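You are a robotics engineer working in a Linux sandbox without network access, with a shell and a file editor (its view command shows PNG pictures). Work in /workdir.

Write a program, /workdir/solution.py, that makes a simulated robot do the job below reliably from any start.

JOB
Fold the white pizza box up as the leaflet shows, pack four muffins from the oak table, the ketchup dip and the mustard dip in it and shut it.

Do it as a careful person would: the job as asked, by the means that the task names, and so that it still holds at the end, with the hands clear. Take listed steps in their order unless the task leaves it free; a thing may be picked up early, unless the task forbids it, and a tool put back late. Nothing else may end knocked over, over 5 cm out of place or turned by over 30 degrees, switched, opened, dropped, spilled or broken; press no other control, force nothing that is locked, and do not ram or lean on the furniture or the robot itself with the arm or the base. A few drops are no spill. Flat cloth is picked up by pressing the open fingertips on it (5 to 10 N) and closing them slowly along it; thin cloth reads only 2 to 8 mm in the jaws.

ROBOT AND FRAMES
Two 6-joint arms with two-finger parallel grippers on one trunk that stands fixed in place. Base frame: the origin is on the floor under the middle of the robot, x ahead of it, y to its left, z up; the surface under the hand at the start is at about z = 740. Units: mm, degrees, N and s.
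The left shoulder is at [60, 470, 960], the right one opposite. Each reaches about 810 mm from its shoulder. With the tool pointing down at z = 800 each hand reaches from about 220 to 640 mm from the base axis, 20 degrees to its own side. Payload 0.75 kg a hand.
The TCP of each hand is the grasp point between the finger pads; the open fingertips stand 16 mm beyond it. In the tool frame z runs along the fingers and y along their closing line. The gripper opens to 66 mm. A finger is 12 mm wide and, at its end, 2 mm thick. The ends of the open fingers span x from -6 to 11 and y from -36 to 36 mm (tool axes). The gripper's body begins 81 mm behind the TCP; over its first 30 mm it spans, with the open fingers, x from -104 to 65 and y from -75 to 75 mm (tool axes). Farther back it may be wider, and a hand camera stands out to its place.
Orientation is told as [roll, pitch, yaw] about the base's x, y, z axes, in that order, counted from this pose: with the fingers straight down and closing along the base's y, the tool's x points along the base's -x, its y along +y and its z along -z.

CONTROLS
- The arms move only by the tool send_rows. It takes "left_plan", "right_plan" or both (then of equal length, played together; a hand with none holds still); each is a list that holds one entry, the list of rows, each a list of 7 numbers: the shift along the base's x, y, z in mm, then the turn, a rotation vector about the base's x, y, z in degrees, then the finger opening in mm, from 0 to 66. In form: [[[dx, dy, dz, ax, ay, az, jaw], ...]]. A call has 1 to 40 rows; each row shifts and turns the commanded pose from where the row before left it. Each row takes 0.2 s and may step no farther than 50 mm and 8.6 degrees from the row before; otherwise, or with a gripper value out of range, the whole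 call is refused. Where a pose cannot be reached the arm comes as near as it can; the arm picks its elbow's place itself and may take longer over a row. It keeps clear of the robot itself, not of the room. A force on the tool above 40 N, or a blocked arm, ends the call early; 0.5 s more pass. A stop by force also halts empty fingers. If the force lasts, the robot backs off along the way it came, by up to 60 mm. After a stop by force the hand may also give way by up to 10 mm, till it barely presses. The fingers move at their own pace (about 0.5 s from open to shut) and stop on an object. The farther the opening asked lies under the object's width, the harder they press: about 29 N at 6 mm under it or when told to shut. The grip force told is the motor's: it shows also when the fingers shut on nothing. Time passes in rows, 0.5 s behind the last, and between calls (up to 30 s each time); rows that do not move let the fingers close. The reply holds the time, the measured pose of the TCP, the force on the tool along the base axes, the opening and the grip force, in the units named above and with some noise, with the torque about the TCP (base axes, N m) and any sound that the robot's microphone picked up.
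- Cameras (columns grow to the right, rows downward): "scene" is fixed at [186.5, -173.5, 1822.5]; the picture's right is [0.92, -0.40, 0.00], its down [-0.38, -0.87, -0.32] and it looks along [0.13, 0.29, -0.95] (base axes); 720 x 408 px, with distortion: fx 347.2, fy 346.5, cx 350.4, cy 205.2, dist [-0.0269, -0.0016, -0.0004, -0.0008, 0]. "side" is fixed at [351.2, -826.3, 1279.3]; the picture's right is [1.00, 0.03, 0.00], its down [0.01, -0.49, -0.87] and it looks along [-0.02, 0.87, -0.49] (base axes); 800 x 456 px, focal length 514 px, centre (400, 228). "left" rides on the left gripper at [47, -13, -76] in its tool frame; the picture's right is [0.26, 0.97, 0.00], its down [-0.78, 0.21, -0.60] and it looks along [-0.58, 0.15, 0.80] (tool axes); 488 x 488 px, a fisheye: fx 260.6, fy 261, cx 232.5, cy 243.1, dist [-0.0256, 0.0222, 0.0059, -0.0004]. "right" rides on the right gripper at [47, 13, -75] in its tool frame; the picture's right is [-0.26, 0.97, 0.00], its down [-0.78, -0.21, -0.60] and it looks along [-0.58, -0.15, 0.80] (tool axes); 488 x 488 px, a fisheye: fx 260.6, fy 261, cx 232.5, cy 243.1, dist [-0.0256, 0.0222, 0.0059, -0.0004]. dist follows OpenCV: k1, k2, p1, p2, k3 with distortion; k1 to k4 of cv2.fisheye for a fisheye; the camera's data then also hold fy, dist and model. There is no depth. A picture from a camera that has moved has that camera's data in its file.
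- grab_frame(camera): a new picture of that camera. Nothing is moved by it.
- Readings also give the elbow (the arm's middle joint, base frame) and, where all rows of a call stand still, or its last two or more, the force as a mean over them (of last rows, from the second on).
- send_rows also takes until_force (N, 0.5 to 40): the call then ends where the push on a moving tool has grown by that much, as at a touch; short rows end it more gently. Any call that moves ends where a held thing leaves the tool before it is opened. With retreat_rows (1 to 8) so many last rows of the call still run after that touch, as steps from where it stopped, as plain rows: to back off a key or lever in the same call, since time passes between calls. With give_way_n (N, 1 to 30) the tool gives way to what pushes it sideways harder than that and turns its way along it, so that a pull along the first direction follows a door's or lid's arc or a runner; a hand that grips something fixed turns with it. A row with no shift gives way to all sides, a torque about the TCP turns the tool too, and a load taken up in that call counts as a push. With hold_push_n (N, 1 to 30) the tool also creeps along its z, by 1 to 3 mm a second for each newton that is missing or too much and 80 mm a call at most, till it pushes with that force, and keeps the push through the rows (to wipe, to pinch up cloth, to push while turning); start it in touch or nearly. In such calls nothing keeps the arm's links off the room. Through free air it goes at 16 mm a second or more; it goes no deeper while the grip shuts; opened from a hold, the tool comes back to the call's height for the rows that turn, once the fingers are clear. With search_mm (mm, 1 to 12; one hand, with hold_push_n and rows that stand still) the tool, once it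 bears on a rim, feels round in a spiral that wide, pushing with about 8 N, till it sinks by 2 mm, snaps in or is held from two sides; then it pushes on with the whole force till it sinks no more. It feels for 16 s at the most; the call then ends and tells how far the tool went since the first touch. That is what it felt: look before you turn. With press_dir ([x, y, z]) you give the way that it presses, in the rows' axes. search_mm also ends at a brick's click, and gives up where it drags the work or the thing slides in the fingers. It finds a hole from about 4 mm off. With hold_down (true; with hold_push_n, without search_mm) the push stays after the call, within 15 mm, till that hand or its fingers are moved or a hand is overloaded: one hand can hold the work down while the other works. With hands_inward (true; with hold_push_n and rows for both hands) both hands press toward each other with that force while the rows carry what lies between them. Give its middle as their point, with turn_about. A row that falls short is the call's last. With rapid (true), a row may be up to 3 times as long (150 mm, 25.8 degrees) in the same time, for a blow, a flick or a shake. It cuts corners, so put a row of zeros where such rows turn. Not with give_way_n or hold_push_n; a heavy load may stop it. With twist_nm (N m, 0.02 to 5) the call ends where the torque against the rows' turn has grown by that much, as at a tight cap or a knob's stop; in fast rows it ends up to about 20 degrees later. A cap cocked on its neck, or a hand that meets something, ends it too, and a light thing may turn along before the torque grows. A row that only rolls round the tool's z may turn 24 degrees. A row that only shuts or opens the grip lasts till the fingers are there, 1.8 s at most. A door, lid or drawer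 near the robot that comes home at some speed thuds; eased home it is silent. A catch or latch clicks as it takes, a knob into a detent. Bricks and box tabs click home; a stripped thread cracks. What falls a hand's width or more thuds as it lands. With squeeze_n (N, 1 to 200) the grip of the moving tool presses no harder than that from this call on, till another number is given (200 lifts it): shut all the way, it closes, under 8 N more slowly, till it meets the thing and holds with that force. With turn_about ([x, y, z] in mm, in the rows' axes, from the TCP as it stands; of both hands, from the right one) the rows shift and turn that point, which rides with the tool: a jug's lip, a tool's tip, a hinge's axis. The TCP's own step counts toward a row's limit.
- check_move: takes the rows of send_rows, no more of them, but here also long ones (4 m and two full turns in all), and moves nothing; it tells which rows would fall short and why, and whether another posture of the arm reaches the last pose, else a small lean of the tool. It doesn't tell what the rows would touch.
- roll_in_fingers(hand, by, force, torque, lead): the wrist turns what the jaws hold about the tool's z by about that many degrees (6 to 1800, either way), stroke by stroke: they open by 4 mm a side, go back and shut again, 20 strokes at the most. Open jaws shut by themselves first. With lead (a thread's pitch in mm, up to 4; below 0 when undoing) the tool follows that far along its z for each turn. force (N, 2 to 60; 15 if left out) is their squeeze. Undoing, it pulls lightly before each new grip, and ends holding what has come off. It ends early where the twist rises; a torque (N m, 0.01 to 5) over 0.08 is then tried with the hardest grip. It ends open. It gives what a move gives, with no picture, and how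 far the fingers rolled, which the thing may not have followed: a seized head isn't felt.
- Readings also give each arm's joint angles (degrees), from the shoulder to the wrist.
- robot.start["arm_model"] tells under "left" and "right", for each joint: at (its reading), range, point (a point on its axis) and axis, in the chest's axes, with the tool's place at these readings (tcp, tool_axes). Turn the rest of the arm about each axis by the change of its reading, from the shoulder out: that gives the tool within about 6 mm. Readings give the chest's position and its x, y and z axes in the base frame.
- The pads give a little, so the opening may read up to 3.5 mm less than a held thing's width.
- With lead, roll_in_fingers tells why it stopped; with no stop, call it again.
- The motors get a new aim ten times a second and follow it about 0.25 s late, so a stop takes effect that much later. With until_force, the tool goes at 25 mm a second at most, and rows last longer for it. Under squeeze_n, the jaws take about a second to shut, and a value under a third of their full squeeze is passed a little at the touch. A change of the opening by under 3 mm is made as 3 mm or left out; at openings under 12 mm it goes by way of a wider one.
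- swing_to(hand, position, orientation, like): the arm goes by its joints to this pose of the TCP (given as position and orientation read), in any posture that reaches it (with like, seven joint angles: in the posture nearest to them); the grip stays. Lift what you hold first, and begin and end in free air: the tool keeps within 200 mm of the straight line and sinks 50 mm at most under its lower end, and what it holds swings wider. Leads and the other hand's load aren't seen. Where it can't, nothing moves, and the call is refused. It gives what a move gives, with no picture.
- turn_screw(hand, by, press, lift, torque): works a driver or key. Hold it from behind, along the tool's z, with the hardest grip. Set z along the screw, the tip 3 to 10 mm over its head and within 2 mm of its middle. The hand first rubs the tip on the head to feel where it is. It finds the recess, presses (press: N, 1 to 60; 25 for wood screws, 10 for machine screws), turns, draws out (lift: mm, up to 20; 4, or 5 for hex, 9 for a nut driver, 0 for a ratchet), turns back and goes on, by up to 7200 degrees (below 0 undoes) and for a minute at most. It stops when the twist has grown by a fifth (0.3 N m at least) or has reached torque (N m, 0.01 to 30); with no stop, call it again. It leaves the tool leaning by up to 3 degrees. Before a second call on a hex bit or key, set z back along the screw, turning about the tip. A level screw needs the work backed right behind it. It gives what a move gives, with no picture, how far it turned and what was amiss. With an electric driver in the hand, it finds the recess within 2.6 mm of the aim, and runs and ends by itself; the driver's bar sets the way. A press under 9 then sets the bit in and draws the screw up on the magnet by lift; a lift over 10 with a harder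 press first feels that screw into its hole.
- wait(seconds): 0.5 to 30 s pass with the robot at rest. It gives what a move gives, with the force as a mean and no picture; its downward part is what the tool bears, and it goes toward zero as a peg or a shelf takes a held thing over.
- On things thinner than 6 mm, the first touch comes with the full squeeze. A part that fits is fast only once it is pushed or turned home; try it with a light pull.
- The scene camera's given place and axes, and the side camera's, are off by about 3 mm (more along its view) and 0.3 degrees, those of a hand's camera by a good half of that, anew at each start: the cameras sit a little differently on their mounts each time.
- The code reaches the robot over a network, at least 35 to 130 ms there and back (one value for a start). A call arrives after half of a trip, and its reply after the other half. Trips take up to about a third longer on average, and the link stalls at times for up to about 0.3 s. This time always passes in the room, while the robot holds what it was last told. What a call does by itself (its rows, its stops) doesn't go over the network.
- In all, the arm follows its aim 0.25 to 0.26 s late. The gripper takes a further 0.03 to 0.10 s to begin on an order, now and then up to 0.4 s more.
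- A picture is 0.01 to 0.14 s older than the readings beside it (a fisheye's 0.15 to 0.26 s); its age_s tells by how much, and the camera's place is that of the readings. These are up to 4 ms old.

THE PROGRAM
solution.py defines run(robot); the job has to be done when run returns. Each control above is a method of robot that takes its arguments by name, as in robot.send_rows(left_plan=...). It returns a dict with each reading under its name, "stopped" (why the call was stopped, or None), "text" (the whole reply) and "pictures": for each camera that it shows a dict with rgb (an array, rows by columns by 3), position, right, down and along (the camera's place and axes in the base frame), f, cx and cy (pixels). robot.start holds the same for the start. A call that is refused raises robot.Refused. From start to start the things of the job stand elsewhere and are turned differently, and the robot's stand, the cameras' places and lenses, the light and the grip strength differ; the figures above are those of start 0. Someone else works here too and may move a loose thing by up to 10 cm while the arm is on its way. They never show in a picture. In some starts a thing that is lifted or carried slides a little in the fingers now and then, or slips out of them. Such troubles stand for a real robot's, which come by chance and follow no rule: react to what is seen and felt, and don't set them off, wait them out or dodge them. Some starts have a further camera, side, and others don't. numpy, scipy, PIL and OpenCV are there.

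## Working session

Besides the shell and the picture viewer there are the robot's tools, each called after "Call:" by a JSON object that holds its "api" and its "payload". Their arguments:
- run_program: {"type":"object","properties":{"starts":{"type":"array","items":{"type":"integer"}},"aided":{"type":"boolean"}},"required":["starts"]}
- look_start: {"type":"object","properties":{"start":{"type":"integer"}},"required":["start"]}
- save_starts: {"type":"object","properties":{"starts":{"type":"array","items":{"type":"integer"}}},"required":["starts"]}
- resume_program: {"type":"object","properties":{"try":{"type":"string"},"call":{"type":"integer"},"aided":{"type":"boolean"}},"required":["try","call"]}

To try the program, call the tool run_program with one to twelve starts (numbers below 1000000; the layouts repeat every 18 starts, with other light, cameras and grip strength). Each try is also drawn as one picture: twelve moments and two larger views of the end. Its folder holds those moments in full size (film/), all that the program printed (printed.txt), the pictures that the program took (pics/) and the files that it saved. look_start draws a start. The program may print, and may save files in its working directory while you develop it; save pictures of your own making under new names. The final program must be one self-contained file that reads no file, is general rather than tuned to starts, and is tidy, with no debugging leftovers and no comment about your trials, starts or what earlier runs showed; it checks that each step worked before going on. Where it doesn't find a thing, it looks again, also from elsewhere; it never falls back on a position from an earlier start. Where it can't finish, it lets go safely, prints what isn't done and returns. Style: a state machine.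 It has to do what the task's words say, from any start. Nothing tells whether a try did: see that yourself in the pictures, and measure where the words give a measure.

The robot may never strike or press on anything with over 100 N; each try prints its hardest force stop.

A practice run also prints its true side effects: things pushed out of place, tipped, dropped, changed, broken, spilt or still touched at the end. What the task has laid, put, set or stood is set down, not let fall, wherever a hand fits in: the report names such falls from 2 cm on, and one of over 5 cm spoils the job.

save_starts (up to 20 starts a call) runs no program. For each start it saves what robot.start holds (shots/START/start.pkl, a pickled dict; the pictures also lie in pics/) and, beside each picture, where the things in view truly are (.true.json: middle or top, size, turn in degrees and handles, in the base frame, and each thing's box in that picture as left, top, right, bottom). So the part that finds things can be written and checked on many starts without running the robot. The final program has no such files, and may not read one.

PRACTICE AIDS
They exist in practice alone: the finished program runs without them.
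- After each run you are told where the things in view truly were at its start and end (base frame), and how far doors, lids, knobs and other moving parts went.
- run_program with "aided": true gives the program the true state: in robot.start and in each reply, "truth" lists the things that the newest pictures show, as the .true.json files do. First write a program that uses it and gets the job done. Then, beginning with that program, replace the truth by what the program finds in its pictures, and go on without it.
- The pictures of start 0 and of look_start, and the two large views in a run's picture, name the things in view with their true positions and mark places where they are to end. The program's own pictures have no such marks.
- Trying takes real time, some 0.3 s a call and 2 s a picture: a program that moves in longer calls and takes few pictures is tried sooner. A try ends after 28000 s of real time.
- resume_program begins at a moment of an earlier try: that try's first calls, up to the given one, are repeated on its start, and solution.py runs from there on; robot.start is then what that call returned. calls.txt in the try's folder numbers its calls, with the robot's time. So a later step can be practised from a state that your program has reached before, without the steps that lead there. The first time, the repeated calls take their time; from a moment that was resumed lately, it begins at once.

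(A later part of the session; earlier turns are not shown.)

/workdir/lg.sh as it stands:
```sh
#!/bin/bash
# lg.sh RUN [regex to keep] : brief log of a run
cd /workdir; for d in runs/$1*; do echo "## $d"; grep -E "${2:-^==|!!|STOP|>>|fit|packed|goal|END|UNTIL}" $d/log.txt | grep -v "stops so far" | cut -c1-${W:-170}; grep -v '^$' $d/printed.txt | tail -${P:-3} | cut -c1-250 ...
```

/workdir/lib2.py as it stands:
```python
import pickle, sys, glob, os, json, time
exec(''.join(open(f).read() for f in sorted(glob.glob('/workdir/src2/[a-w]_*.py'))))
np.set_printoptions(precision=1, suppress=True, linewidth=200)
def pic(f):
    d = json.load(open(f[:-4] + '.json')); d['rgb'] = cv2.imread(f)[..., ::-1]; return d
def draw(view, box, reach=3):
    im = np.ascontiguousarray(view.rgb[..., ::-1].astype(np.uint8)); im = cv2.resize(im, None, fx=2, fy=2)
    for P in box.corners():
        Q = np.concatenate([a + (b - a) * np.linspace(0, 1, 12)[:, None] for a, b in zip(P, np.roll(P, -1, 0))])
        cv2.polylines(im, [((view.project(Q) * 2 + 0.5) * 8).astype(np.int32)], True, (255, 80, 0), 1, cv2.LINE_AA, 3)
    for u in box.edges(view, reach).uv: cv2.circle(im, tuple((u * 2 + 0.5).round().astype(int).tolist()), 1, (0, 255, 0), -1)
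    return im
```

Call:
{"api": "run_program", "payload": {"starts": [16,9,12,13], "aided": true}}

```text
start 16: the program ran to its end; ended at 1252 s after 626 calls; force stops 0; side effects: none; picture: runs/070_start16/film.png
truly, at the start (base frame, mm): white pizza box middle [460.0, 38.0, 741.0], turned 172.0 degrees; muffin middle [617.0, 272.0, 756.0], turned 129.0 degrees; white pizza box inside top [460.0, 37.0, 743.0], turned 172.0 degrees; muffin middle [265.0, 222.0, 756.0], turned -3.0 degrees; muffin middle [256.0, 363.0, 756.0], turned -19.0 degrees; muffin middle [419.0, 312.0, 756.0], turned 56.0 degrees; ketchup dip middle [356.0, -483.0, 755.0], turned -23.0 degrees; mustard dip middle [440.0, -423.0, 755.0], turned 85.0 degrees; white pizza box inner wall middle [487.0, 225.0, 741.0], turned to -0.0 degrees (shut 90.0, open 0.0); white pizza box right front ear middle [358.0, 177.0, 741.0], turned to -0.0 degrees (shut 90.0, open 0.0); white pizza box wall top middle [482.0, 194.0, 741.0], turned to -0.0 degrees (shut 90.0, open 0.0); white pizza box front wall middle [478.0, 162.0, 741.0], turned to -0.0 degrees (shut 90.0, open 0.0); white pizza box right back ear middle [324.0, -66.0, 741.0], turned to 0.0 degrees (shut 90.0, open 0.0); white pizza box right side middle [341.0, 55.0, 741.0], turned to 0.0 degrees (shut 90.0, open 0.0); white pizza box right lid wing middle [316.0, -193.0, 741.0], turned to 0.0 degrees (shut 90.0, open 0.0); white pizza box back wall middle [442.0, -86.0, 741.0], turned to -0.0 degrees (shut 90.0, open 0.0)
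truly, at the end (base frame, mm): white pizza box middle [396.0, 9.0, 741.0], turned -174.0 degrees; muffin middle [346.0, -27.0, 759.0], turned 56.0 degrees; white pizza box inside top [397.0, 8.0, 743.0], turned -174.0 degrees; muffin middle [450.0, 53.0, 759.0], turned 154.0 degrees; muffin middle [393.0, 48.0, 759.0], turned 86.0 degrees; muffin middle [338.0, 42.0, 759.0], turned 16.0 degrees; ketchup dip middle [399.0, -23.0, 758.0], turned -24.0 degrees; mustard dip middle [455.0, -17.0, 758.0], turned 84.0 degrees; white pizza box back wall middle [406.0, -90.0, 770.0], turned to 84.2 degrees (shut 90.0, open 0.0); white pizza box lid middle [399.0, -15.0, 846.0], turned to 64.5 degrees (shut 90.0, open 0.0); white pizza box left back ear middle [467.0, -78.0, 770.0], turned to 89.3 degrees (shut 90.0, open 0.0); white pizza box right back ear middle [344.0, -90.0, 770.0], turned to 89.2 degrees (shut 90.0, open 0.0); white pizza box left lid wing middle [485.0, 9.0, 829.0], turned to 88.2 degrees (shut 90.0, open 0.0); white pizza box right lid wing middle [310.0, -8.0, 829.0], turned to 88.0 degrees (shut 90.0, open 0.0); white pizza box wall top middle [387.0, 102.0, 798.0], turned to 92.0 degrees (shut 90.0, open 0.0); white pizza box lid flap middle [392.0, 53.0, 915.0], turned to -83.6 degrees (shut 90.0, open 0.0)
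truly, parts that move: white pizza box inner wall turns from 90 (shut) to 0 (open) degrees: -0 at the start, -0 to 110.1 on the way, 87.3 at the end; white pizza box right front ear turns from 90 (shut) to 0 (open) degrees: -0 at the start, -24 to 149 on the way, 89.6 at the end; white pizza box wall top turns from 90 (shut) to 0 (open) degrees: -0 at the start, -0 to 96.9 on the way, 92 at the end; white pizza box front wall turns from 90 (shut) to 0 (open) degrees: -0 at the start, -0.1 to 90.5 on the way, 89.5 at the end; white pizza box right back ear turns from 90 (shut) to 0 (open) degrees: 0 at the start, -24 to 149.1 on the way, 89.2 at the end; white pizza box right side turns from 90 (shut) to 0 (open) degrees: 0 at the start, 0 to 145 on the way, 89.7 at the end; white pizza box right lid wing turns from 90 (shut) to 0 (open) degrees: 0 at the start, 0 to 147.3 on the way, 88 at the end; white pizza box back wall turns from 90 (shut) to 0 (open) degrees: -0 at the start, -3 to 90.4 on the way, 84.2 at the end
Could not shut the lid: the box is not as it should be. Not done: shut the lid.

start 9: the program ran to its end; ended at 1094 s after 523 calls; force stops 0; side effects: none; picture: runs/070_start9/film.png
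truly, at the start (base frame, mm): white pizza box middle [429.0, 92.0, 741.0], turned 176.0 degrees; muffin middle [238.0, 367.0, 756.0], turned -42.0 degrees; white pizza box inside top [429.0, 90.0, 743.0], turned 176.0 degrees; muffin middle [571.0, 343.0, 756.0], turned 78.0 degrees; muffin middle [442.0, 392.0, 756.0], turned 61.0 degrees; muffin middle [368.0, 365.0, 756.0], turned 8.0 degrees; ketchup dip middle [501.0, -332.0, 755.0], turned -119.0 degrees; mustard dip middle [326.0, -380.0, 755.0], turned 131.0 degrees; white pizza box right back ear middle [301.0, -22.0, 741.0], turned to 0.0 degrees (shut 90.0, open 0.0); white pizza box back wall middle [421.0, -33.0, 741.0], turned to -0.0 degrees (shut 90.0, open 0.0); white pizza box right lid wing middle [303.0, -149.0, 741.0], turned to 0.0 degrees (shut 90.0, open 0.0); white pizza box lid middle [412.0, -153.0, 741.0], turned to 0.0 degrees (shut 90.0, open 0.0); white pizza box right front ear middle [318.0, 223.0, 741.0], turned to -0.0 degrees (shut 90.0, open 0.0); white pizza box right side middle [309.0, 100.0, 741.0], turned to 0.0 degrees (shut 90.0, open 0.0); white pizza box inner wall middle [442.0, 280.0, 741.0], turned to -0.0 degrees (shut 90.0, open 0.0); white pizza box wall top middle [440.0, 249.0, 741.0], turned to -0.0 degrees (shut 90.0, open 0.0)
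truly, at the end (base frame, mm): white pizza box middle [385.0, 30.0, 741.0], turned -176.0 degrees; muffin middle [439.0, 68.0, 759.0], turned 97.0 degrees; white pizza box inside top [385.0, 28.0, 743.0], turned -176.0 degrees; muffin middle [383.0, 65.0, 759.0], turned 77.0 degrees; muffin middle [332.0, -7.0, 759.0], turned 34.0 degrees; muffin middle [329.0, 61.0, 759.0], turned -69.0 degrees; ketchup dip middle [443.0, -1.0, 758.0], turned -131.0 degrees; mustard dip middle [384.0, -5.0, 758.0], turned 176.0 degrees; spindle middle [475.0, -830.0, 824.0], turned -90.0 degrees; spindle holder middle [475.0, -830.0, 754.0], turned -90.0 degrees
truly, parts that move: white pizza box right back ear turns from 90 (shut) to 0 (open) degrees: 0 at the start, -27.7 to 149.1 on the way, 89.5 at the end; white pizza box back wall turns from 90 (shut) to 0 (open) degrees: -0 at the start, -1.4 to 90.4 on the way, 87.8 at the end; white pizza box right lid wing turns from 90 (shut) to 0 (open) degrees: 0 at the start, -0.3 to 146.8 on the way, 88.2 at the end; white pizza box lid turns from 90 (shut) to 0 (open) degrees: 0 at the start, -3.2 to 93.5 on the way, 93.5 at the end; white pizza box right front ear turns from 90 (shut) to 0 (open) degrees: -0 at the start, -13.5 to 148.7 on the way, 89.7 at the end; white pizza box right side turns from 90 (shut) to 0 (open) degrees: 0 at the start, 0 to 146.3 on the way, 89.7 at the end; white pizza box inner wall turns from 90 (shut) to 0 (open) degrees: -0 at the start, -0 to 109.4 on the way, 85.8 at the end; white pizza box wall top turns from 90 (shut) to 0 (open) degrees: -0 at the start, -0 to 96.6 on the way, 93.5 at the end
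The box is folded, packed and shut.

start 12: the program ran to its end; ended at 1021 s after 475 calls; force stops 0; side effects: none; picture: runs/070_start12/film.png
truly, at the start (base frame, mm): white pizza box middle [385.0, 121.0, 741.0], turned -164.0 degrees; muffin middle [571.0, 278.0, 756.0], turned 50.0 degrees; white pizza box inside top [385.0, 119.0, 743.0], turned -164.0 degrees; muffin middle [573.0, 392.0, 756.0], turned 145.0 degrees; muffin middle [393.0, 402.0, 756.0], turned 9.0 degrees; muffin middle [299.0, 394.0, 756.0], turned -26.0 degrees; ketchup dip middle [334.0, -292.0, 755.0], turned -6.0 degrees; mustard dip middle [317.0, -419.0, 755.0], turned 23.0 degrees; white pizza box left front ear middle [466.0, 272.0, 741.0], turned to -0.0 degrees (shut 90.0, open 0.0); white pizza box inner wall middle [333.0, 302.0, 741.0], turned to -0.0 degrees (shut 90.0, open 0.0); white pizza box wall top middle [341.0, 272.0, 741.0], turned to -0.0 degrees (shut 90.0, open 0.0); white pizza box right back ear middle [304.0, -30.0, 741.0], turned to 0.0 degrees (shut 90.0, open 0.0); white pizza box front wall middle [350.0, 241.0, 741.0], turned to -0.0 degrees (shut 90.0, open 0.0); white pizza box right side middle [270.0, 87.0, 741.0], turned to 0.0 degrees (shut 90.0, open 0.0); white pizza box back wall middle [420.0, 0.0, 741.0], turned to -0.0 degrees (shut 90.0, open 0.0); white pizza box right lid wing middle [349.0, -149.0, 741.0], turned to 0.0 degrees (shut 90.0, open 0.0)
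truly, at the end (base frame, mm): white pizza box middle [380.0, 33.0, 741.0], turned -176.0 degrees; muffin middle [433.0, 73.0, 759.0], turned 76.0 degrees; white pizza box inside top [381.0, 31.0, 743.0], turned -176.0 degrees; muffin middle [379.0, 68.0, 759.0], turned 158.0 degrees; muffin middle [330.0, -4.0, 759.0], turned 25.0 degrees; muffin middle [324.0, 64.0, 759.0], turned -4.0 degrees; ketchup dip middle [435.0, 2.0, 758.0], turned -35.0 degrees; mustard dip middle [381.0, 0.0, 758.0], turned 16.0 degrees; spindle middle [525.0, -830.0, 824.0], turned -90.0 degrees; spindle holder middle [525.0, -830.0, 754.0], turned -90.0 degrees
truly, parts that move: white pizza box left front ear turns from 90 (shut) to 0 (open) degrees: -0 at the start, -31.6 to 148.4 on the way, 89.6 at the end; white pizza box inner wall turns from 90 (shut) to 0 (open) degrees: -0 at the start, -0 to 109.7 on the way, 85.9 at the end; white pizza box wall top turns from 90 (shut) to 0 (open) degrees: -0 at the start, -0 to 96.8 on the way, 93.4 at the end; white pizza box right back ear turns from 90 (shut) to 0 (open) degrees: 0 at the start, -24.6 to 149.2 on the way, 89.5 at the end; white pizza box front wall turns from 90 (shut) to 0 (open) degrees: -0 at the start, -0.1 to 90.5 on the way, 89.5 at the end; white pizza box right side turns from 90 (shut) to 0 (open) degrees: 0 at the start, 0 to 145.2 on the way, 89.7 at the end; white pizza box back wall turns from 90 (shut) to 0 (open) degrees: -0 at the start, -3.2 to 90.4 on the way, 87.8 at the end; white pizza box right lid wing turns from 90 (shut) to 0 (open) degrees: 0 at the start, 0 to 146.9 on the way, 88.2 at the end
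The box is folded, packed and shut.

start 13: the program ran to its end; ended at 251 s after 155 calls; force stops 0; side effects: none; picture: runs/070_start13/film.png
truly, at the start (base frame, mm): white pizza box middle [332.0, 71.0, 741.0], turned 159.0 degrees; muffin middle [538.0, 335.0, 756.0], turned 98.0 degrees; white pizza box inside top [332.0, 69.0, 743.0], turned 159.0 degrees; muffin middle [426.0, 337.0, 756.0], turned 51.0 degrees; muffin middle [331.0, 352.0, 756.0], turned -3.0 degrees; muffin middle [257.0, 330.0, 756.0], turned -13.0 degrees; ketchup dip middle [346.0, -394.0, 755.0], turned 49.0 degrees; mustard dip middle [468.0, -444.0, 755.0], turned 124.0 degrees; white pizza box back wall middle [288.0, -46.0, 741.0], turned to -0.0 degrees (shut 90.0, open 0.0); white pizza box lid middle [246.0, -159.0, 741.0], turned to 0.0 degrees (shut 90.0, open 0.0); white pizza box left back ear middle [402.0, -86.0, 741.0], turned to 0.0 degrees (shut 90.0, open 0.0); white pizza box right back ear middle [177.0, -2.0, 741.0], turned to 0.0 degrees (shut 90.0, open 0.0); white pizza box inner wall middle [399.0, 248.0, 741.0], turned to -0.0 degrees (shut 90.0, open 0.0); white pizza box wall top middle [387.0, 218.0, 741.0], turned to -0.0 degrees (shut 90.0, open 0.0); white pizza box left lid wing middle [347.0, -201.0, 741.0], turned to 0.0 degrees (shut 90.0, open 0.0); white pizza box right lid wing middle [142.0, -124.0, 741.0], turned to 0.0 degrees (shut 90.0, open 0.0)
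truly, at the end (base frame, mm): white pizza box middle [322.0, 75.0, 741.0], turned 160.0 degrees; muffin middle [538.0, 335.0, 756.0], turned 98.0 degrees; white pizza box inside top [321.0, 73.0, 743.0], turned 160.0 degrees; muffin middle [426.0, 337.0, 756.0], turned 51.0 degrees; muffin middle [331.0, 352.0, 756.0], turned -3.0 degrees; muffin middle [257.0, 330.0, 756.0], turned -13.0 degrees; ketchup dip middle [352.0, -441.0, 755.0], turned 39.0 degrees; mustard dip middle [468.0, -444.0, 755.0], turned 124.0 degrees; white pizza box lid middle [240.0, -157.0, 741.0], turned to -0.0 degrees (shut 90.0, open 0.0); white pizza box front wall middle [364.0, 193.0, 742.0], turned to 0.3 degrees (shut 90.0, open 0.0); white pizza box wall top middle [375.0, 223.0, 742.0], turned to -0.0 degrees (shut 90.0, open 0.0); white pizza box back wall middle [280.0, -44.0, 741.0], turned to 0.0 degrees (shut 90.0, open 0.0); white pizza box inner wall middle [385.0, 252.0, 742.0], turned to -0.0 degrees (shut 90.0, open 0.0); white pizza box right lid wing middle [135.0, -123.0, 742.0], turned to 0.0 degrees (shut 90.0, open 0.0); white pizza box left lid wing middle [342.0, -197.0, 742.0], turned to 0.1 degrees (shut 90.0, open 0.0); white pizza box right front ear middle [250.0, 230.0, 742.0], turned to 0.0 degrees (shut 90.0, open 0.0)
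truly, parts that move: white pizza box back wall turns from 90 (shut) to 0 (open) degrees: -0 at the start, -0.1 to -0 on the way, 0 at the end; white pizza box lid turns from 90 (shut) to 0 (open) degrees: 0 at the start, 0 to 0 on the way, -0 at the end; white pizza box left back ear turns from 90 (shut) to 0 (open) degrees: 0 at the start, 0 to 0.1 on the way, 0 at the end; white pizza box right back ear turns from 90 (shut) to 0 (open) degrees: 0 at the start, 0 to 0 on the way, 0 at the end; white pizza box inner wall turns from 90 (shut) to 0 (open) degrees: -0 at the start, -0 to -0 on the way, -0 at the end; white pizza box wall top turns from 90 (shut) to 0 (open) degrees: -0 at the start, -0 to -0 on the way, -0 at the end; white pizza box left lid wing turns from 90 (shut) to 0 (open) degrees: 0 at the start, 0 to 0.1 on the way, 0.1 at the end; white pizza box right lid wing turns from 90 (shut) to 0 (open) degrees: 0 at the start, 0 to 0 on the way, 0 at the end
Could not bring the blank within reach of both hands: right hand out of reach, approached as far as the arm can: row 2 (row 2: the arm would meet the robot's body; short by 3.0 mm and 0.0 degrees). Not done: fold up the far side, fold up the near side, fold in the back ears, fold in the front ears, fold up the front wall, roll the front wall over, press the tabs into their slots, fold up the back wall, fold in the lid's wings, fold in the lid's flap, pack the muffins and the dips, shut the lid.
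```

```bash
cd /workdir
./lg.sh 070_start13; grep -n "== SHUT" runs/070_start16/log.txt; awk '/== SHUT/{f=1} f' runs/070_start16/log.txt | cut -c1-220 | head -50
```

```text
## runs/070_start13
== CALIBRATE call 0 t 0 
 fit 3 [333.5 66.7 -20.3] d [1.5 -4.3 0.7] 307/439
== SURVEY call 30 t 71 
 goal [396 20 0] [('muff', 254, 328), ('muff', 327, 350), ('muff', 422, 335), ('muff', 535, 333), ('ketc', 345, -395), ('must', 467, -445)]
== CLEAR call 37 t 74 
 goal [396 20 0] [('muff', 254, 328), ('muff', 327, 350), ('muff', 422, 335), ('muff', 535, 333), ('must', 467, -445), ('ketc', 351, -443)]
== ALIGN call 51 t 95 
 fit 59 [330.2 69.8 -20.5] d [-1.8 -1.2 0.5] 166/171 163/165 233/411
 >> 61 right hand out of reach, approached as far as the arm can: row 6 (row 6: the arm would meet the robot's body; short by 4.0 mm and 1.0 degrees)
!! FAILED 61 right hand out of reach, approached as far as the arm can: row 6 (row 6: the arm would meet the robot's body; short by 4.0 mm and 1.0 degrees) 
== RECOVER call 61 t 110 
 fit 70 [325.9 68.1 -20.3] d [-2.1 -0.9 -0.3] 301/438
== SURVEY call 70 t 125 
 goal [396 20 0] [('muff', 254, 328), ('muff', 327, 350), ('muff', 422, 335), ('muff', 534, 333), ('ketc', 350, -442), ('must', 467, -445)]
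== CLEAR call 73 t 127 
 goal [396 20 0] [('muff', 254, 328), ('muff', 327, 350), ('muff', 422, 335), ('muff', 534, 333), ('ketc', 350, -442), ('must', 467, -445)]
== ALIGN call 73 t 127 
 fit 81 [326.1 68.1 -20.3] d [-1.9 -0.9 -0.3] 167/170 159/159 224/412
 >> 83 right hand out of reach, approached as far as the arm can: row 4 (row 4: the arm would meet the robot's body; short by 4.0 mm and 1.0 degrees)
!! FAILED 83 right hand out of reach, approached as far as the arm can: row 4 (row 4: the arm would meet the robot's body; short by 4.0 mm and 1.0 degrees) 
== RECOVER call 83 t 144 
 fit 92 [323.4 67.8 -20.4] d [-2.6 -1.2 -0.4] 298/438
== SURVEY call 92 t 158 
 goal [396 20 0] [('muff', 254, 328), ('muff', 327, 350), ('muff', 422, 335), ('muff', 534, 333), ('ketc', 350, -442), ('must', 467, -445)]
== CLEAR call 95 t 160 
 goal [396 20 0] [('muff', 254, 328), ('muff', 327, 350), ('muff', 422, 335), ('muff', 534, 333), ('ketc', 350, -442), ('must', 467, -445)]
== ALIGN call 95 t 160 
 fit 103 [323.7 67.7 -20.4] d [-2.3 -1.3 -0.4] 167/170 159/162 219/409
 >> 105 right hand out of reach, approached as far as the arm can: row 3 (row 3: the arm would meet the robot's body; short by 4.0 mm and 1.0 degrees)
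!! FAILED 105 right hand out of reach, approached as far as the arm can: row 3 (row 3: the arm would meet the robot's body; short by 4.0 mm and 1.0 degrees) 
== RECOVER call 105 t 177 
 fit 114 [322.1 70.3 -20 ] d [-1.9 -0.7 -0 ] 298/439
== SURVEY call 114 t 190 
 goal [396 20 0] [('muff', 254, 328), ('muff', 327, 350), ('muff', 422, 335), ('muff', 534, 333), ('ketc', 350, -442), ('must', 467, -445)]
== CLEAR call 117 t 192 
 goal [396 20 0] [('muff', 254, 328), ('muff', 327, 350), ('muff', 422, 335), ('muff', 534, 333), ('ketc', 350, -442), ('must', 467, -445)]
== ALIGN call 117 t 192 
 fit 125 [322.2 70.3 -20 ] d [-1.8 -0.7 -0 ] 166/169 155/157 225/410
 >> 127 right hand out of reach, approached as far as the arm can: row 3 (row 3: the arm would meet the robot's body; short by 4.0 mm and 1.0 degrees)
!! FAILED 127 right hand out of reach, approached as far as the arm can: row 3 (row 3: the arm would meet the robot's body; short by 4.0 mm and 1.0 degrees) 
== RECOVER call 127 t 209 
 fit 136 [318.2 73.5 -19.3] d [-1.8 -1.5 -0.3] 297/439
== SURVEY call 136 t 223 
 goal [396 20 0] [('muff', 254, 328), ('muff', 328, 350), ('muff', 422, 335), ('muff', 534, 333), ('ketc', 350, -442), ('must', 467, -445)]
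== CLEAR call 139 t 225 
 goal [396 20 0] [('muff', 254, 328), ('muff', 328, 350), ('muff', 422, 335), ('muff', 534, 333), ('ketc', 350, -442), ('must', 467, -445)]
== ALIGN call 139 t 225 
 fit 147 [318.3 73.5 -19.3] d [-1.7 -1.5 -0.3] 167/170 156/157 218/407
 >> 149 right hand out of reach, approached as far as the arm can: row 2 (row 2: the arm would meet the robot's body; short by 3.0 mm and 0.0 degrees)
!! FAILED 149 right hand out of reach, approached as far as the arm can: row 2 (row 2: the arm would meet the robot's body; short by 3.0 mm and 0.0 degrees) 
END 155 250 s; real 150 [('muff', 121, 320, 13, 0), ('muff', 14, 284, 13, 0), ('muff', -80, 267, 13, 0), ('muff', -143, 222, 13, 0), ('ketc', 202, -474, 12, 0), ('must', 
Could not bring the blank within reach of both hands: right hand out of reach, approached as far as the arm can: row 2 (row 2: the arm would meet the robot's body; short by 3.0 mm and 0.0 degrees). Not done: fold up the far side, fold up the near sid
338:== SHUT call 455 t 943 
373:== SHUT call 497 t 1019 
406:== SHUT call 536 t 1095 
429:== SHUT call 563 t 1138 
462:== SHUT call 602 t 1213 
== SHUT call 455 t 943 
 456 L1506 r [0 -420 230] off [0.1 -1.1 1.2] w59.6 f0 F[8 -1 -1] 
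 458 L1507 l [0 150 110] off [-2.1 0.4 -0.9] w50.0 f0 F[1 -1 4] 
 460 L1508 
 fit 463 [378.7 21.4 2.8] d [-3.3 0.4 0.8] back 20.4/20.4 175/207 253/321 355/366
 464 L1509 l [0 90 69] off [-1.1 1.1 -0.7] w50.0 f0 F[-4 3 4] 
 465 L1509 l [-0 90 63] off [-1.2 -0.8 0.7] w50.0 f0 F[4 -2 21] 
 466 L1510 r [-0 -380 100] off [0.9 0.4 0.6] w0.0 f23 F[-5 0 4] 
 467 L1511 r [-0 -109 138] off [-0.5 -0.5 -2.4] w0.0 f23 F[-7 -5 3] lid=5 inner=86 rim=93 box [382 29 3 0]
 468 L1513 r [-0 -100 87] off [-0.6 -1.2 -1.1] w66.0 f0 F[-8 -8 3] back=90 lid=12
 469 L1514 r [0 -77 50] off [-1.9 1.7 -0 ] w66.0 f0 F[-7 -4 8] 
 470 L1515 l [-0 170 80] off [0.9 -1 -1.4] w50.0 f0 F[5 -3 -6] lid=64
 471 L1517 
 fit 473 [379.9 29.6 3.4] d [-2.1 0.6 0.4] lid 64.3/64.2 flap 61.6/62.5 102/147 228/245
 474 L1525 l [0 98 128] off [-0.8 -0.2 -1.1] w50.0 f0 F[-5 4 3] 
 475 L1526 l [-0 75 105] off [1.9 0.3 -1.9] w50.0 f0 F[-5 7 5] back=86 lid=75 flap=85 box [384 23 3 0]
 476 L1527 l [-0 84 66] off [4.6 1.3 5.4] w50.0 f0 F[1 7 11] r [-0 -77 36] off [2.9 -4.4 -0.4] w66.0 f0 F[-7 -14 14] flap=50 inner=89 rim=90 box [386 25 3 0]
 477 L1529 l [-0 72 110] off [-0.5 0 -0.8] w50.0 f0 F[-6 5 2] back=88 lid=88 flap=41 box [386 27 3 0]
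 478 L1530 l [-0 74 63] off [2.5 -2.4 3.2] w50.0 f0 F[3 -4 14] r [-0 -77 33] off [3.2 -1.9 -0.1] w66.0 f0 F[-6 -7 8] back=90 flap=-2
 479 L1532 flap=-10
 480 L1533 r [0 -137 93] off [0.6 -0.8 0.2] w66.0 f0 F[8 5 -6] lid=90
 481 L1534 l [0 230 110] off [-0.5 -0.4 -1.1] w50.0 f0 F[1 -1 2] back=87 lid=80 flap=8
 482 L1536 
 fit 485 [383.9 28.7 4.5] d [-3.1 0.7 0.5] lid 78.1/79.6 223/243 53/184 170/234
!! FAILED 485 the lid does not stay shut 
== RECOVER call 485 t 1004 
 486 L1174 l [0 231 110] off [-3.9 0.6 -3.6] w66.0 f0 F[-5 0 3] 
 487 L1174 l [2 309 155] off [0.2 1.4 -0.4] w66.0 f0 F[-0 -2 -6] 
 488 L1174 l [2 309 155] off [0.3 2.1 0.1] w66.0 f0 F[-1 -0 -6] 
 489 L1174 r [-6 -136 93] off [-0.7 -2.2 1.5] w66.0 f0 F[4 2 -5] 
 490 L1174 r [-8 -205 150] off [-0 -0.8 -1.1] w66.0 f0 F[9 4 -5] 
 491 L1174 r [-8 -205 150] off [-0.4 -1.2 -1 ] w66.0 f0 F[8 3 -4] 
 fit 494 [384.4 28 3.7] d [-2.6 -0 -0.3] 174/237
== SURVEY call 494 t 1017 
 goal [405 20 0] []
== SHUT call 497 t 1019 
 498 L1506 r [-0 -420 230] off [-0.9 -0.6 -1.7] w60.0 f0 F[-10 3 -2] 
 500 L1507 l [0 150 110] off [0.3 0.2 -0.8] w51.2 f0 F[-6 3 3] 
 502 L1508 
 fit 505 [384 29.3 4.4] d [-3 1.3 0.4] back 87.9/86.7 164/195 136/261 173/235
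 506 L1509 l [-0 90 69] off [0.3 0 0.1] w51.2 f0 F[-5 4 4] lid=62
 507 L1509 l [0 90 63] off [-1.1 -0.6 0.5] w51.2 f0 F[5 -3 21] 
 508 L1510 r [-0 -380 100] off [0.7 -0.8 0.2] w0.0 f23 F[-8 1 3] 
 509 L1511 r [-0 -109 138] off [-1.1 -1.5 -1.6] w0.0 f24 F[-8 -4 3] back=83
 510 L1513 r [-0 -100 87] off [-1.6 0.7 -1.3] w66.0 f0 F[-8 -6 2] 
 511 L1514 r [-0 -77 50] off [-2 -1.3 -4.5] w66.0 f0 F[-8 -6 6] back=88
 512 L1515 l [-0 170 80] off [0 0.2 0.1] w51.2 f0 F[5 -2 -7] lid=75
 513 L1517 box [387 29 4 0]
 fit 515 [384.7 29.5 4.8] d [-2.3 0.5 0.8] lid 72.7/75.1 flap 84.8/8.5 205/242 157/240
 516 L1525 l [-0 107 99] off [-0.7 1 -1.2] w51.2 f0 F[-5 4 4] 
```

```bash
cd /workdir && for s in 9 12; do echo "#### $s"; awk '/== SHUT/{f=1} f' runs/070_start$s/log.txt | cut -c1-220 | head -32; done
```

```text
#### 9
== SHUT call 491 t 1026 
 492 L1506 r [-0 -420 230] off [-0.3 -0.5 1.2] w60.1 f0 F[-1 1 -1] 
 494 L1507 l [0 150 110] off [0.6 0.2 -0.9] w51.0 f0 F[-0 -0 4] 
 496 L1508 
 fit 499 [380.3 20.5 3.1] d [-2.7 -1.5 -0.9] back 19.9/19.9 148/201 268/323 294/380
 500 L1509 l [-0 90 69] off [-1.1 -1 -0.4] w51.0 f0 F[-6 5 4] 
 501 L1509 l [-0 90 63] off [-0.5 -3.2 0.6] w51.0 f0 F[6 -5 18] 
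 502 L1510 r [-0 -380 100] off [-0.2 0.1 -0.5] w0.0 f20 F[-7 3 3] inner=90
 503 L1511 r [-0 -109 138] off [-1.1 -0.8 -0.3] w0.0 f20 F[-7 -6 3] lid=5 inner=85 rim=94 box [384 30 4 0]
 504 L1513 r [-0 -100 87] off [-0.4 -0.3 -1.5] w65.5 f0 F[-7 -7 3] back=90 lid=12
 505 L1514 r [0 -77 50] off [0 2.6 3.1] w66.0 f1 F[-3 -3 6] 
 506 L1515 l [-0 170 80] off [0.4 0.3 -0.9] w51.0 f0 F[7 -3 -7] lid=59
 507 L1517 
 fit 509 [382.3 27.8 4 ] d [-1.7 -2.2 -0 ] lid 59.0/59.0 flap 60.5/62.3 134/147 153/253
 510 L1525 l [-0 91 146] off [-0.6 1.5 -0.3] w51.0 f0 F[-6 5 3] 
 511 L1526 l [-0 70 121] off [0 2.1 -2 ] w51.0 f0 F[-5 10 4] lid=61 flap=111
 512 L1527 l [-0 84 66] off [-0.2 1.9 -2.6] w51.0 f0 F[2 1 3] r [-0 -77 36] off [-2.6 0.7 1.1] w66.0 f1 F[-9 -9 11] 
 513 L1529 l [-0 72 110] off [0.7 1.5 -1.7] w51.0 f0 F[-5 6 4] lid=87 flap=92
 514 L1530 l [-0 74 63] off [-0.8 1.6 -2.2] w51.2 f1 F[-3 2 13] r [0 -77 33] off [-1.9 0.2 -1.6] w65.8 f1 F[-6 -3 4] back=88 flap=87
 515 L1532 
 516 L1533 r [0 -137 93] off [0.8 -0.2 -0.8] w65.7 f0 F[8 5 -5] lid=94
 517 L1534 l [-0 230 110] off [1.9 0.5 -2.2] w51.0 f0 F[2 -2 3] 
 518 L1536 
 fit 521 [383 28 4.1] d [-2 -2 0.1] lid 91.9/93.5 149/218 89/186 156/236
END 523 1094 s; real 749 [('muff', 59, 36, 16, 0), ('muff', 3, 37, 16, 0), ('muff', -53, -31, 16, 0), ('muff', -52, 37, 16, 0), ('ketc', 58, -33, 15, 0), ('must', -1, -33, 15, 0)]
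#### 12
== SHUT call 443 t 954 
 444 L1506 r [-0 -420 230] off [-0.2 -0.5 1.9] w60.0 f0 F[1 -0 -1] 
 446 L1507 l [0 150 110] off [0.8 1 -0.8] w51.2 f0 F[2 -1 5] 
 448 L1508 
 fit 451 [379.1 23.1 3.6] d [0.1 1.1 0.6] back 20.6/20.8 143/203 301/322 339/379
 452 L1509 l [0 90 69] off [-0.4 0.2 0.9] w51.2 f0 F[-5 5 4] 
 453 L1509 l [0 90 63] off [-1 -1 0.8] w51.2 f0 F[1 -1 21] 
 454 L1510 r [-0 -380 100] off [1.9 -1.7 0.6] w0.0 f18 F[-6 1 3] 
 455 L1511 r [-0 -109 138] off [-1 -1.4 -0.7] w0.0 f19 F[-8 -5 3] inner=86 rim=93 lid=5 earFf=91 box [379 32 4 0]
 456 L1513 r [-0 -100 87] off [-0.3 -1.3 -0.5] w65.6 f0 F[-8 -7 4] back=90 lid=10
 457 L1514 r [-0 -77 50] off [-1.9 1.7 2.4] w66.0 f0 F[-6 -5 7] 
 458 L1515 l [-0 170 80] off [2.1 -0.6 -2 ] w51.2 f0 F[7 -4 -8] lid=59
 459 L1517 
 fit 461 [380.2 32.5 4 ] d [1.2 0.5 0 ] lid 59.2/59.1 flap 60.1/62.3 104/146 214/252
 462 L1525 l [-0 91 145] off [-0.6 1.3 0.4] w51.2 f0 F[-7 4 2] 
 463 L1526 l [-0 70 120] off [1.3 0.7 -0.5] w51.2 f0 F[-6 9 6] back=86 lid=68 flap=98
 464 L1527 l [-0 84 66] off [1.7 2.6 0 ] w50.8 f0 F[3 1 3] r [0 -77 36] off [0.8 -0.8 -1.3] w66.0 f0 F[-10 -9 11] back=87 flap=91
 465 L1529 l [-0 72 110] off [0.3 1.4 0.5] w51.2 f0 F[-6 5 4] lid=92 flap=88
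 466 L1530 l [-0 74 63] off [0.1 1 -2.4] w51.2 f0 F[1 -0 10] r [0 -77 33] off [2.1 0.4 -1.6] w66.0 f0 F[-3 -4 6] 
 467 L1532 flap=86
 468 L1533 r [-0 -137 93] off [0.1 0.2 -1.2] w66.0 f0 F[8 6 -6] lid=94
 469 L1534 l [-0 230 110] off [1.7 1.8 -2.1] w51.2 f0 F[3 -1 3] 
 470 L1536 
 fit 473 [381.2 33.7 4.5] d [1.2 0.7 0.5] lid 90.6/93.5 148/230 143/230 147/239
END 475 1022 s; real 701 [('muff', 55, 35, 16, 0), ('muff', 1, 34, 16, 0), ('muff', -54, -34, 16, 0), ('muff', -55, 35, 16, 0), ('ketc', 51, -36, 15, 0), ('must', -3, -34, 15, 0)]
```

```bash
cd /workdir && cat > tmp/lay.py <<'E'
import json,glob,numpy as np
for s in range(18):
    T={}
    for f in glob.glob(f'shots/{s}/pics/*.true.json'):
        d=json.load(open(f)); d=d if isinstance(d,list) else d.get('things',d)
        for t in d:
            if t['name']=='white pizza box': T=t
    x,y=T['centre'][:2]; th=T['yaw']%360-180
    print(s,x,y,th,'R x',round(x+200*np.sin(np.radians(th))),'L x',round(x-60*np.sin(np.radians(th))))
E
python3 tmp/lay.py; cat mock2.py | head -60; for s in 9 12 16; do ./lg.sh 070_start$s '!!|STOP|>>|goal|packed|== (ALIGN|FAR|PACK|SHUT)' | head -24; done
```

```text
0 354.0 143.0 -15.0 R x 302 L x 370
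1 326.0 -14.0 -11.0 R x 288 L x 337
2 343.0 114.0 35.0 R x 458 L x 309
3 397.0 -93.0 -12.0 R x 355 L x 409
4 400.0 115.0 -5.0 R x 383 L x 405
5 401.0 -60.0 2.0 R x 408 L x 399
6 452.0 -42.0 23.0 R x 530 L x 429
7 427.0 12.0 -10.0 R x 392 L x 437
8 405.0 -1.0 -40.0 R x 276 L x 444
9 429.0 92.0 -4.0 R x 415 L x 433
10 347.0 45.0 29.0 R x 444 L x 318
11 459.0 -15.0 10.0 R x 494 L x 449
12 385.0 121.0 16.0 R x 440 L x 368
13 332.0 71.0 -21.0 R x 260 L x 354
14 373.0 -10.0 12.0 R x 415 L x 361
15 422.0 -30.0 7.0 R x 446 L x 415
16 460.0 38.0 -8.0 R x 432 L x 468
17 457.0 71.0 0.0 R x 457 L x 457
"""Dry run of the job with ideal arms: reach and clearances.  python3 mock2.py [x ...]"""
exec(open('/workdir/lib2.py').read())
from scipy.spatial import cKDTree
m = open('/workdir/mock.py').read(); exec(m[m.index('def boxpts'):m.index('class Mock')])
def dry(x, start=4, dy=0, dth=0, items=None, pose=None, first='FAR_SIDE', quiet=False):
    st = pickle.load(open(f'/workdir/shots/{start}/start.pkl', 'rb'))
    class Robot:
        class Refused(Exception): pass
    r = Robot(); r.start = st; job = Job(r); rig = job.rig; seen = set(); stats = dict(n=0, t=0)
    job.goal = vec(x, 20, 0); job.edge = 230; job.box = Box(pose if pose is not None else job.goal + (0, dy, dth))
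    job.items = items or [Item('muffin', vec(*p)) for p in ((606, 378), (495, 370), (330, 407), (416, 418))] + [Item('ketchup', vec(380, -469)), Item('mustard', vec(643, -231))]
    class T:
        def room(s, xy): return np.minimum(np.minimum(480 - xy[:, 1], xy[:, 1] + 590), 600 - xy[:, 0])
    job.table = T()
    def where():
        f = sys._getframe(); out = []
        while f:
            if f.f_code.co_name in Job.__dict__ and f.f_code.co_name not in ('go', 'go_both'): out.append('%s:%d' % (f.f_code.co_name, f.f_lineno))
            f = f.f_back
        return ' '.join(out[::-1])
    def play(aims, **o):
        worst = dict(hands=999, table=999, platform=999); Q = []; stats['n'] += 1
        for k in range(len(next(iter(aims.values())))):
            C = []; stats['t'] += 0.2
            for a in rig.arms:
                if a in aims: a.row(*aims[a][k]); a.q = a.aim; a.width = a.jaw; Q.append(a.aim)
                p, R = a.pose(a.aim); H = hand(a.jaw, a.sign); P = H @ R.T + p; C.append(P)
                worst['table'] = min(worst['table'], P[H[:, 2] < -20, 2].min() - 740)
                worst['platform'] = min(worst['platform'], np.hypot(np.maximum(P[:, 0] - 172, 0), np.maximum(P[:, 2] - 830, 0)).min())
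            if k % 2 == 0: worst['hands'] = min(worst['hands'], cKDTree(C[0][::3]).query(C[1][::3])[0].min())
        bad = {k: round(v) for k, v in worst.items() if v < dict(hands=25, table=5, platform=15)[k]}; Q = np.array(Q)
        if Q[:, 4].min() < 12 or Q[:, 4].max() > 118: bad['j5'] = (round(Q[:, 4].min()), round(Q[:, 4].max()))
        if Q[:, 2].min() < 30: bad['j3'] = round(Q[:, 2].min())
        if np.abs(Q[:, 5]).max() > 163: bad['j6'] = round(np.abs(Q[:, 5]).max())
        if 'approach' not in where() and len(aims) == 1 and np.ptp(Q[:, 5]) > 175: bad['spin'] = round(np.ptp(Q[:, 5]))
        if bad and not quiet: print('  ', where(), bad)
    def swing(arm, key):
        aim = arm.joints(key.p, key.R); globals()['check'](aim is not None, 'cannot reach swing'); arm.restart(aim); arm.q = aim
    def chk(c, t):
        if not c and 'reach' in t: print('   FAIL', where(), t); raise Failed(t)
    globals()['check'] = chk; rig.play = play; rig.swing = swing; rig.wait = lambda s: stats.update(t=stats['t'] + s); rig.look = lambda a=None: None; rig.allows = lambda a, k: a.reaches(k.p, k.R)
    job.locate = lambda *a, **k: None
    pick = job.pick
    def picking(arm, item): globals()['find_items'] = lambda *a: [Item(item.kind, item.point.copy())]; return pick(arm, item)
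    put = job.put
    def putting(arm, item, way, key, ground): globals()['find_items'] = lambda *a: [Item(item.kind, job.world(key).p[:2])]; return put(arm, item, way, key, ground)
    job.put = putting; job.pick = picking; job.park(); state = State[first]
    if first == 'FAR_SIDE': job.align()  if not job.off_goal((4, 10, 2)) else None
    try:
        while state is not State.DONE and not (first != 'FAR_SIDE' and state is State.FAR_SIDE):
            if state in WORK: job.stage = state
            state = getattr(job, state.name.lower())()
    except Failed: pass
    print(x, dy, dth, state.name, stats['n'], round(stats['t']))
    return job
if __name__ == '__main__':
    for x in sys.argv[1:] or ['392']: dry(float(x))
## runs/070_start9
 goal [405 20 0] [('muff', 367, 362), ('muff', 569, 339), ('muff', 442, 389), ('muff', 239, 366), ('ketc', 497, -333), ('must', 322, -381)]
!! FAILED 53 the mustard is gone from its place 
 goal [405 20 0] [('muff', 367, 362), ('muff', 569, 340), ('muff', 442, 389), ('muff', 239, 366), ('ketc', 551, -391), ('must', 244, -400)]
 goal [405 20 0] [('muff', 367, 362), ('muff', 569, 340), ('muff', 442, 389), ('muff', 239, 366), ('ketc', 551, -391), ('must', 244, -400)]
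== ALIGN call 65 t 104 
== FAR_SIDE call 97 t 147 
!! FAILED 145 the side does not stay upright 
 >> 260 heard: click, click
== PACK call 334 t 820 
!! FAILED 340 the box is not as it should be 
 goal [405 20 0] [('muff', 367, 362), ('muff', 569, 340), ('muff', 441, 389), ('muff', 239, 366), ('ketc', 551, -391), ('must', 245, -400)]
== PACK call 352 t 840 
!! FAILED 358 the box is not as it should be 
 goal [405 20 0] [('muff', 367, 362), ('muff', 569, 340), ('muff', 442, 389), ('muff', 239, 366), ('must', 245, -400), ('ketc', 551, -391)]
== PACK call 370 t 860 
 packed [('ketc', 57, -36), ('must', -3, -36), ('muff', 57, 33), ('muff', 0, 34), ('muff', -55, -34), ('muff', -54, 34)]
== SHUT call 491 t 1026 
The box is folded, packed and shut.
## runs/070_start12
 goal [405 20 0] [('muff', 569, 279), ('muff', 392, 402), ('muff', 298, 393), ('muff', 571, 393), ('ketc', 335, -290), ('must', 319, -418)]
 goal [405 20 0] [('muff', 569, 279), ('muff', 392, 402), ('muff', 298, 393), ('muff', 571, 393), ('must', 319, -418), ('ketc', 408, -440)]
== ALIGN call 48 t 91 
== FAR_SIDE call 80 t 134 
!! FAILED 149 the right hand cannot reach [477 -34 778] 
 >> 236 heard: click, click
== PACK call 312 t 774 
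!! FAILED 338 the right hand cannot reach [436 -8 907] 
 goal [405 20 0] [('muff', 569, 279), ('muff', 391, 402), ('muff', 298, 394), ('muff', 570, 392), ('must', 319, -418)]
== PACK call 348 t 819 
 packed [('ketc', 53, -34), ('must', -2, -32), ('muff', 55, 35), ('muff', 1, 36), ('muff', -54, -34), ('muff', -54, 35)]
== SHUT call 443 t 954 
The box is folded, packed and shut.
## runs/070_start16
 goal [405 20 0] [('muff', 260, 221), ('muff', 412, 312), ('muff', 609, 274), ('muff', 250, 361), ('must', 439, -421), ('ketc', 357, -482)]
 goal [405 20 0] [('muff', 412, 312), ('muff', 609, 274), ('muff', 250, 361), ('must', 439, -421), ('ketc', 357, -482), ('muff', 320, 311)]
== ALIGN call 48 t 85 
== FAR_SIDE call 92 t 140 
 >> 234 heard: click, click
== PACK call 301 t 745 
!! FAILED 327 the right hand cannot reach [435 -9 911] 
 goal [405 20 0] [('muff', 412, 312), ('muff', 319, 310), ('muff', 610, 274), ('muff', 250, 362), ('ketc', 357, -482)]
== PACK call 337 t 789 
!! FAILED 348 the ketchup is gone from its place 
 goal [405 20 0] [('muff', 412, 312), ('muff', 318, 310), ('muff', 610, 274), ('muff', 250, 361), ('ketc', 419, -425)]
== PACK call 360 t 814 
 packed [('must', 56, -33), ('ketc', -1, -33), ('muff', 57, 35), ('muff', 0, 37), ('muff', -54, -33), ('muff', -54, 35)]
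== SHUT call 455 t 943 
!! FAILED 485 the lid does not stay shut 
 goal [405 20 0] []
== SHUT call 497 t 1019 
!! FAILED 527 the box is not as it should be 
== SHUT call 536 t 1095 
!! FAILED 554 the box is not as it should be 
== SHUT call 563 t 1138 
!! FAILED 593 the lid does not stay shut 
== SHUT call 602 t 1213 
```

```bash
cd /workdir && awk '/== FAR_SIDE/{f=1} /== BACK_EARS/{f=0} f' runs/070_start9/log.txt | cut -c1-200; awk '/== PACK/{f=1} f' runs/070_start9/log.txt | grep -E "fit|FAIL" | cut -c1-200 | head -12
```

```text
== FAR_SIDE call 97 t 147 
 98 L1197 l [123 40 96] off [0.9 1 -1.5] w60.1 f0 F[-16 10 -1] 
 100 L1198 r [-45 30 95] off [2.3 -1.6 -1.7] w50.1 f0 F[-7 -10 2] 
 102 L1199 
 fit 105 [403.7 19.9 -0.3] d [-1.3 -2.1 -0.3] sideF 0.3/0.2 177/178 106/107 397/415
 106 L1200 r [-45 30 10] off [-2.1 0.3 1.2] w50.1 f0 F[-0 0 3] 
 107 L1200 r [-45 30 4] off [-2.1 -0.1 -1.7] w49.9 f0 F[8 13 23] 
 108 L1207 l [123 40 10] off [-4.3 2.8 -6.2] w59.9 f0 F[-13 9 5] 
 109 L1208 l [123 40 3] off [0.9 1.2 0.3] w59.9 f0 F[-2 1 9] 
 110 L1209 l [119 40 3] off [-2.3 1.7 0.6] w62.7 f7 F[26 -2 13] r [-45 30 4] off [-2.2 -0.8 -2 ] w50.1 f0 F[-8 4 22] 
 111 L1210 l [109 40 36] off [-1.3 1.7 -1.5] w62.7 f7 F[26 -8 1] r [-45 30 4] off [-2.9 -1.2 -1.9] w50.1 f0 F[-5 7 22] sideF=33
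 112 L1212 l [126 40 27] off [0.7 1.8 -0.9] w60.1 f0 F[-17 10 2] r [-45 30 4] off [-2.9 -0.8 -1.9] w50.1 f0 F[7 12 29] sideF=11
 113 L1214 l [125 75 5] off [0.5 0 1.1] w60.1 f0 F[15 -8 -5] 
 114 L1215 l [40 75 33] off [-1 0 4] w30.6 f2 F[13 -6 11] earFf=-8 sideF=140
 115 L1216 earFf=-33 sideF=148 box [404 21 0 0]
 116 L1217 l [97 75 98] off [-1.3 -1.2 1.4] w49.8 f0 F[-2 1 -6] earFf=-16 sideF=88
 117 L1219 r [-45 30 100] off [-0.9 1.1 -0.3] w50.1 f0 F[0 -1 -5] 
 118 L1221 
 fit 121 [402.1 18.9 0 ] d [-1.9 -1.1 0 ] sideF 87.8/88.3 earFf -16.0/-16.0 earFb -15.6/0.3 149/207 110/111 399/420
== NEAR_SIDE call 121 t 204 
 122 L1197 r [-123 0 95] off [-1.3 0 -1.4] w60.1 f0 F[6 10 -2] 
 124 L1198 l [35 10 95] off [-0.3 -1.3 0.8] w49.8 f0 F[12 -10 -3] earFb=-16
 126 L1199 
 fit 129 [402.3 18.9 0.1] d [-1.7 -1.1 0.1] sideN 0.8/0.3 169/173 116/117 291/336
 130 L1200 l [35 10 10] off [-2 1.3 -3.4] w49.8 f0 F[2 -2 3] 
 131 L1200 l [35 10 4] off [-1.4 0.8 -0.3] w49.8 f0 F[2 -3 28] 
 132 L1207 r [-123 0 9] off [-2.4 -0.3 -1.3] w60.1 f0 F[1 2 3] 
 133 L1208 r [-123 0 2] off [-3.2 -1.1 -0.4] w60.1 f0 F[-2 -4 12] 
 134 L1209 l [35 10 4] off [-1.4 0.9 -0.2] w49.8 f0 F[13 -6 24] r [-119 0 2] off [3.1 -2.1 -0.4] w63.7 f9 F[-22 -11 5] 
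 135 L1210 l [35 10 4] off [-1.4 1 -0.2] w49.7 f0 F[11 -4 24] r [-109 0 35] off [-1.1 -2.6 -7.3] w62.9 f8 F[-16 1 -3] sideN=28
 136 L1212 l [35 10 4] off [-1 1.8 -0.2] w49.7 f0 F[-3 1 17] r [-126 0 26] off [0.2 -0.2 -0.7] w60.1 f0 F[6 10 -5] sideN=9
 137 L1214 r [-125 -70 4] off [-1.4 -0.5 1.5] w60.1 f0 F[5 9 -5] 
 138 L1215 r [-40 -70 31] off [0.2 1.6 2.3] w29.6 f1 F[-8 -3 10] earNb=-6 sideN=138 earNf=-6 box [408 23 1 0]
 139 L1216 earNb=-13 sideN=141 earNf=-14
 140 L1217 r [-97 -70 97] off [1.1 1.4 -1 ] w50.4 f0 F[-0 -1 -6] earNb=-1 sideN=84
 141 L1219 l [35 10 100] off [2.5 2 0.9] w49.8 f0 F[-2 1 -5] 
 142 L1221 
 fit 145 [407.4 20.6 0.5] d [-1.6 -1.4 -0.5] sideN 82.5/84.1 earNf -1.3/-13.5 earNb -12.0/-0.8 165/165 153/177 245/352
!! FAILED 145 the side does not stay upright 
== RECOVER call 145 t 261 
 146 L1174 l [30 8 100] off [2.9 1.4 3.9] w65.8 f0 F[-1 1 -5] 
 147 L1174 l [30 49 180] off [1.4 -0.1 2.4] w65.8 f0 F[10 -9 -0] earNf=-1
 148 L1174 l [30 49 180] off [1.1 0.4 2.4] w65.8 f0 F[9 -9 -2] 
 149 L1174 r [-103 -71 97] off [1.6 3.5 3.2] w66.0 f0 F[1 1 -3] 
 150 L1174 r [-118 -94 182] off [-0.9 0.3 1.4] w66.0 f0 F[0 1 -6] 
 151 L1174 r [-118 -94 182] off [-0.8 0.1 1.9] w66.0 f0 F[1 1 -6] 
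 fit 154 [408.6 20.7 0.2] d [-0.4 -1.3 -0.8] 438/458
== NEAR_SIDE call 154 t 274 
 155 L1197 r [-123 0 95] off [1.2 -1.9 -3.8] w60.1 f0 F[-5 -10 2] 
 157 L1198 l [35 10 95] off [-1.7 4.3 -2.6] w50.8 f0 F[-8 8 2] 
 159 L1199 
 fit 162 [407.3 20.5 0.5] d [-1.7 -1.5 -0.5] sideN 82.6/84.1 162/163 107/122 257/352
 163 L1200 l [35 10 10] off [-0.9 1.6 -2.7] w50.8 f0 F[2 -0 2] 
 164 L1200 l [35 10 4] off [-0.6 0.6 -0.1] w50.8 f0 F[11 -10 27] box [409 21 1 0]
 165 L1214 r [-92 -70 48] off [-0.4 -0.5 -1.3] w60.1 f0 F[6 9 -4] 
 166 L1215 r [-40 -70 31] off [1.7 -1.2 1.6] w30.4 f2 F[-8 -3 12] earNb=-17 sideN=143
 167 L1216 earNb=-28 sideN=146
 168 L1217 r [-97 -70 97] off [-0.1 0.2 2.1] w49.7 f0 F[3 3 -4] earNb=-13 sideN=87
 169 L1219 l [35 10 100] off [0.1 -0.3 1.8] w50.8 f0 F[-2 2 -5] 
 170 L1221 
 fit 173 [407.5 20 0.6] d [-1.5 -2 -0.4] sideN 85.7/87.2 earNf -10.2/-0.8 earNb -12.9/-12.8 168/169 166/200 231/315
 fit 340 [379.6 21.6 3.5] d [-3.4 -0.4 -0.5] back 31.0/90.4 99/174 81/161 195/369
!! FAILED 340 the box is not as it should be 
 fit 349 [387.6 4 -0.4] d [4.6 -18 -4.4] 211/373
 fit 358 [380.5 6 2.9] d [-2.5 -16 -1.1] back 30.5/19.9 83/166 17/35 172/375
!! FAILED 358 the box is not as it should be 
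 fit 367 [384.9 21.2 -0.1] d [1.9 -0.8 -4.1] 239/372
 fit 376 [379.6 21.7 3.2] d [-3.4 -0.3 -0.8] back 21.1/19.9 106/182 22/44 292/380
 fit 395 [379.9 21.1 3.3] d [-3.1 -0.9 -0.7] back 20.0/19.9 108/160 35/35 240/366
 fit 418 [379.8 20.7 3.2] d [-3.2 -1.3 -0.8] back 19.9/19.9 131/193 264/323 290/380
 fit 437 [380.7 21.6 3 ] d [-2.3 -0.4 -1 ] back 19.7/19.9 52/55 262/320 244/369
 fit 456 [380.3 21.6 3.1] d [-2.7 -0.4 -0.9] back 19.7/19.9 61/62 257/323 272/379
 fit 475 [381.1 21.2 3 ] d [-1.9 -0.8 -1 ] back 19.7/19.9 135/173 250/310 298/365
```

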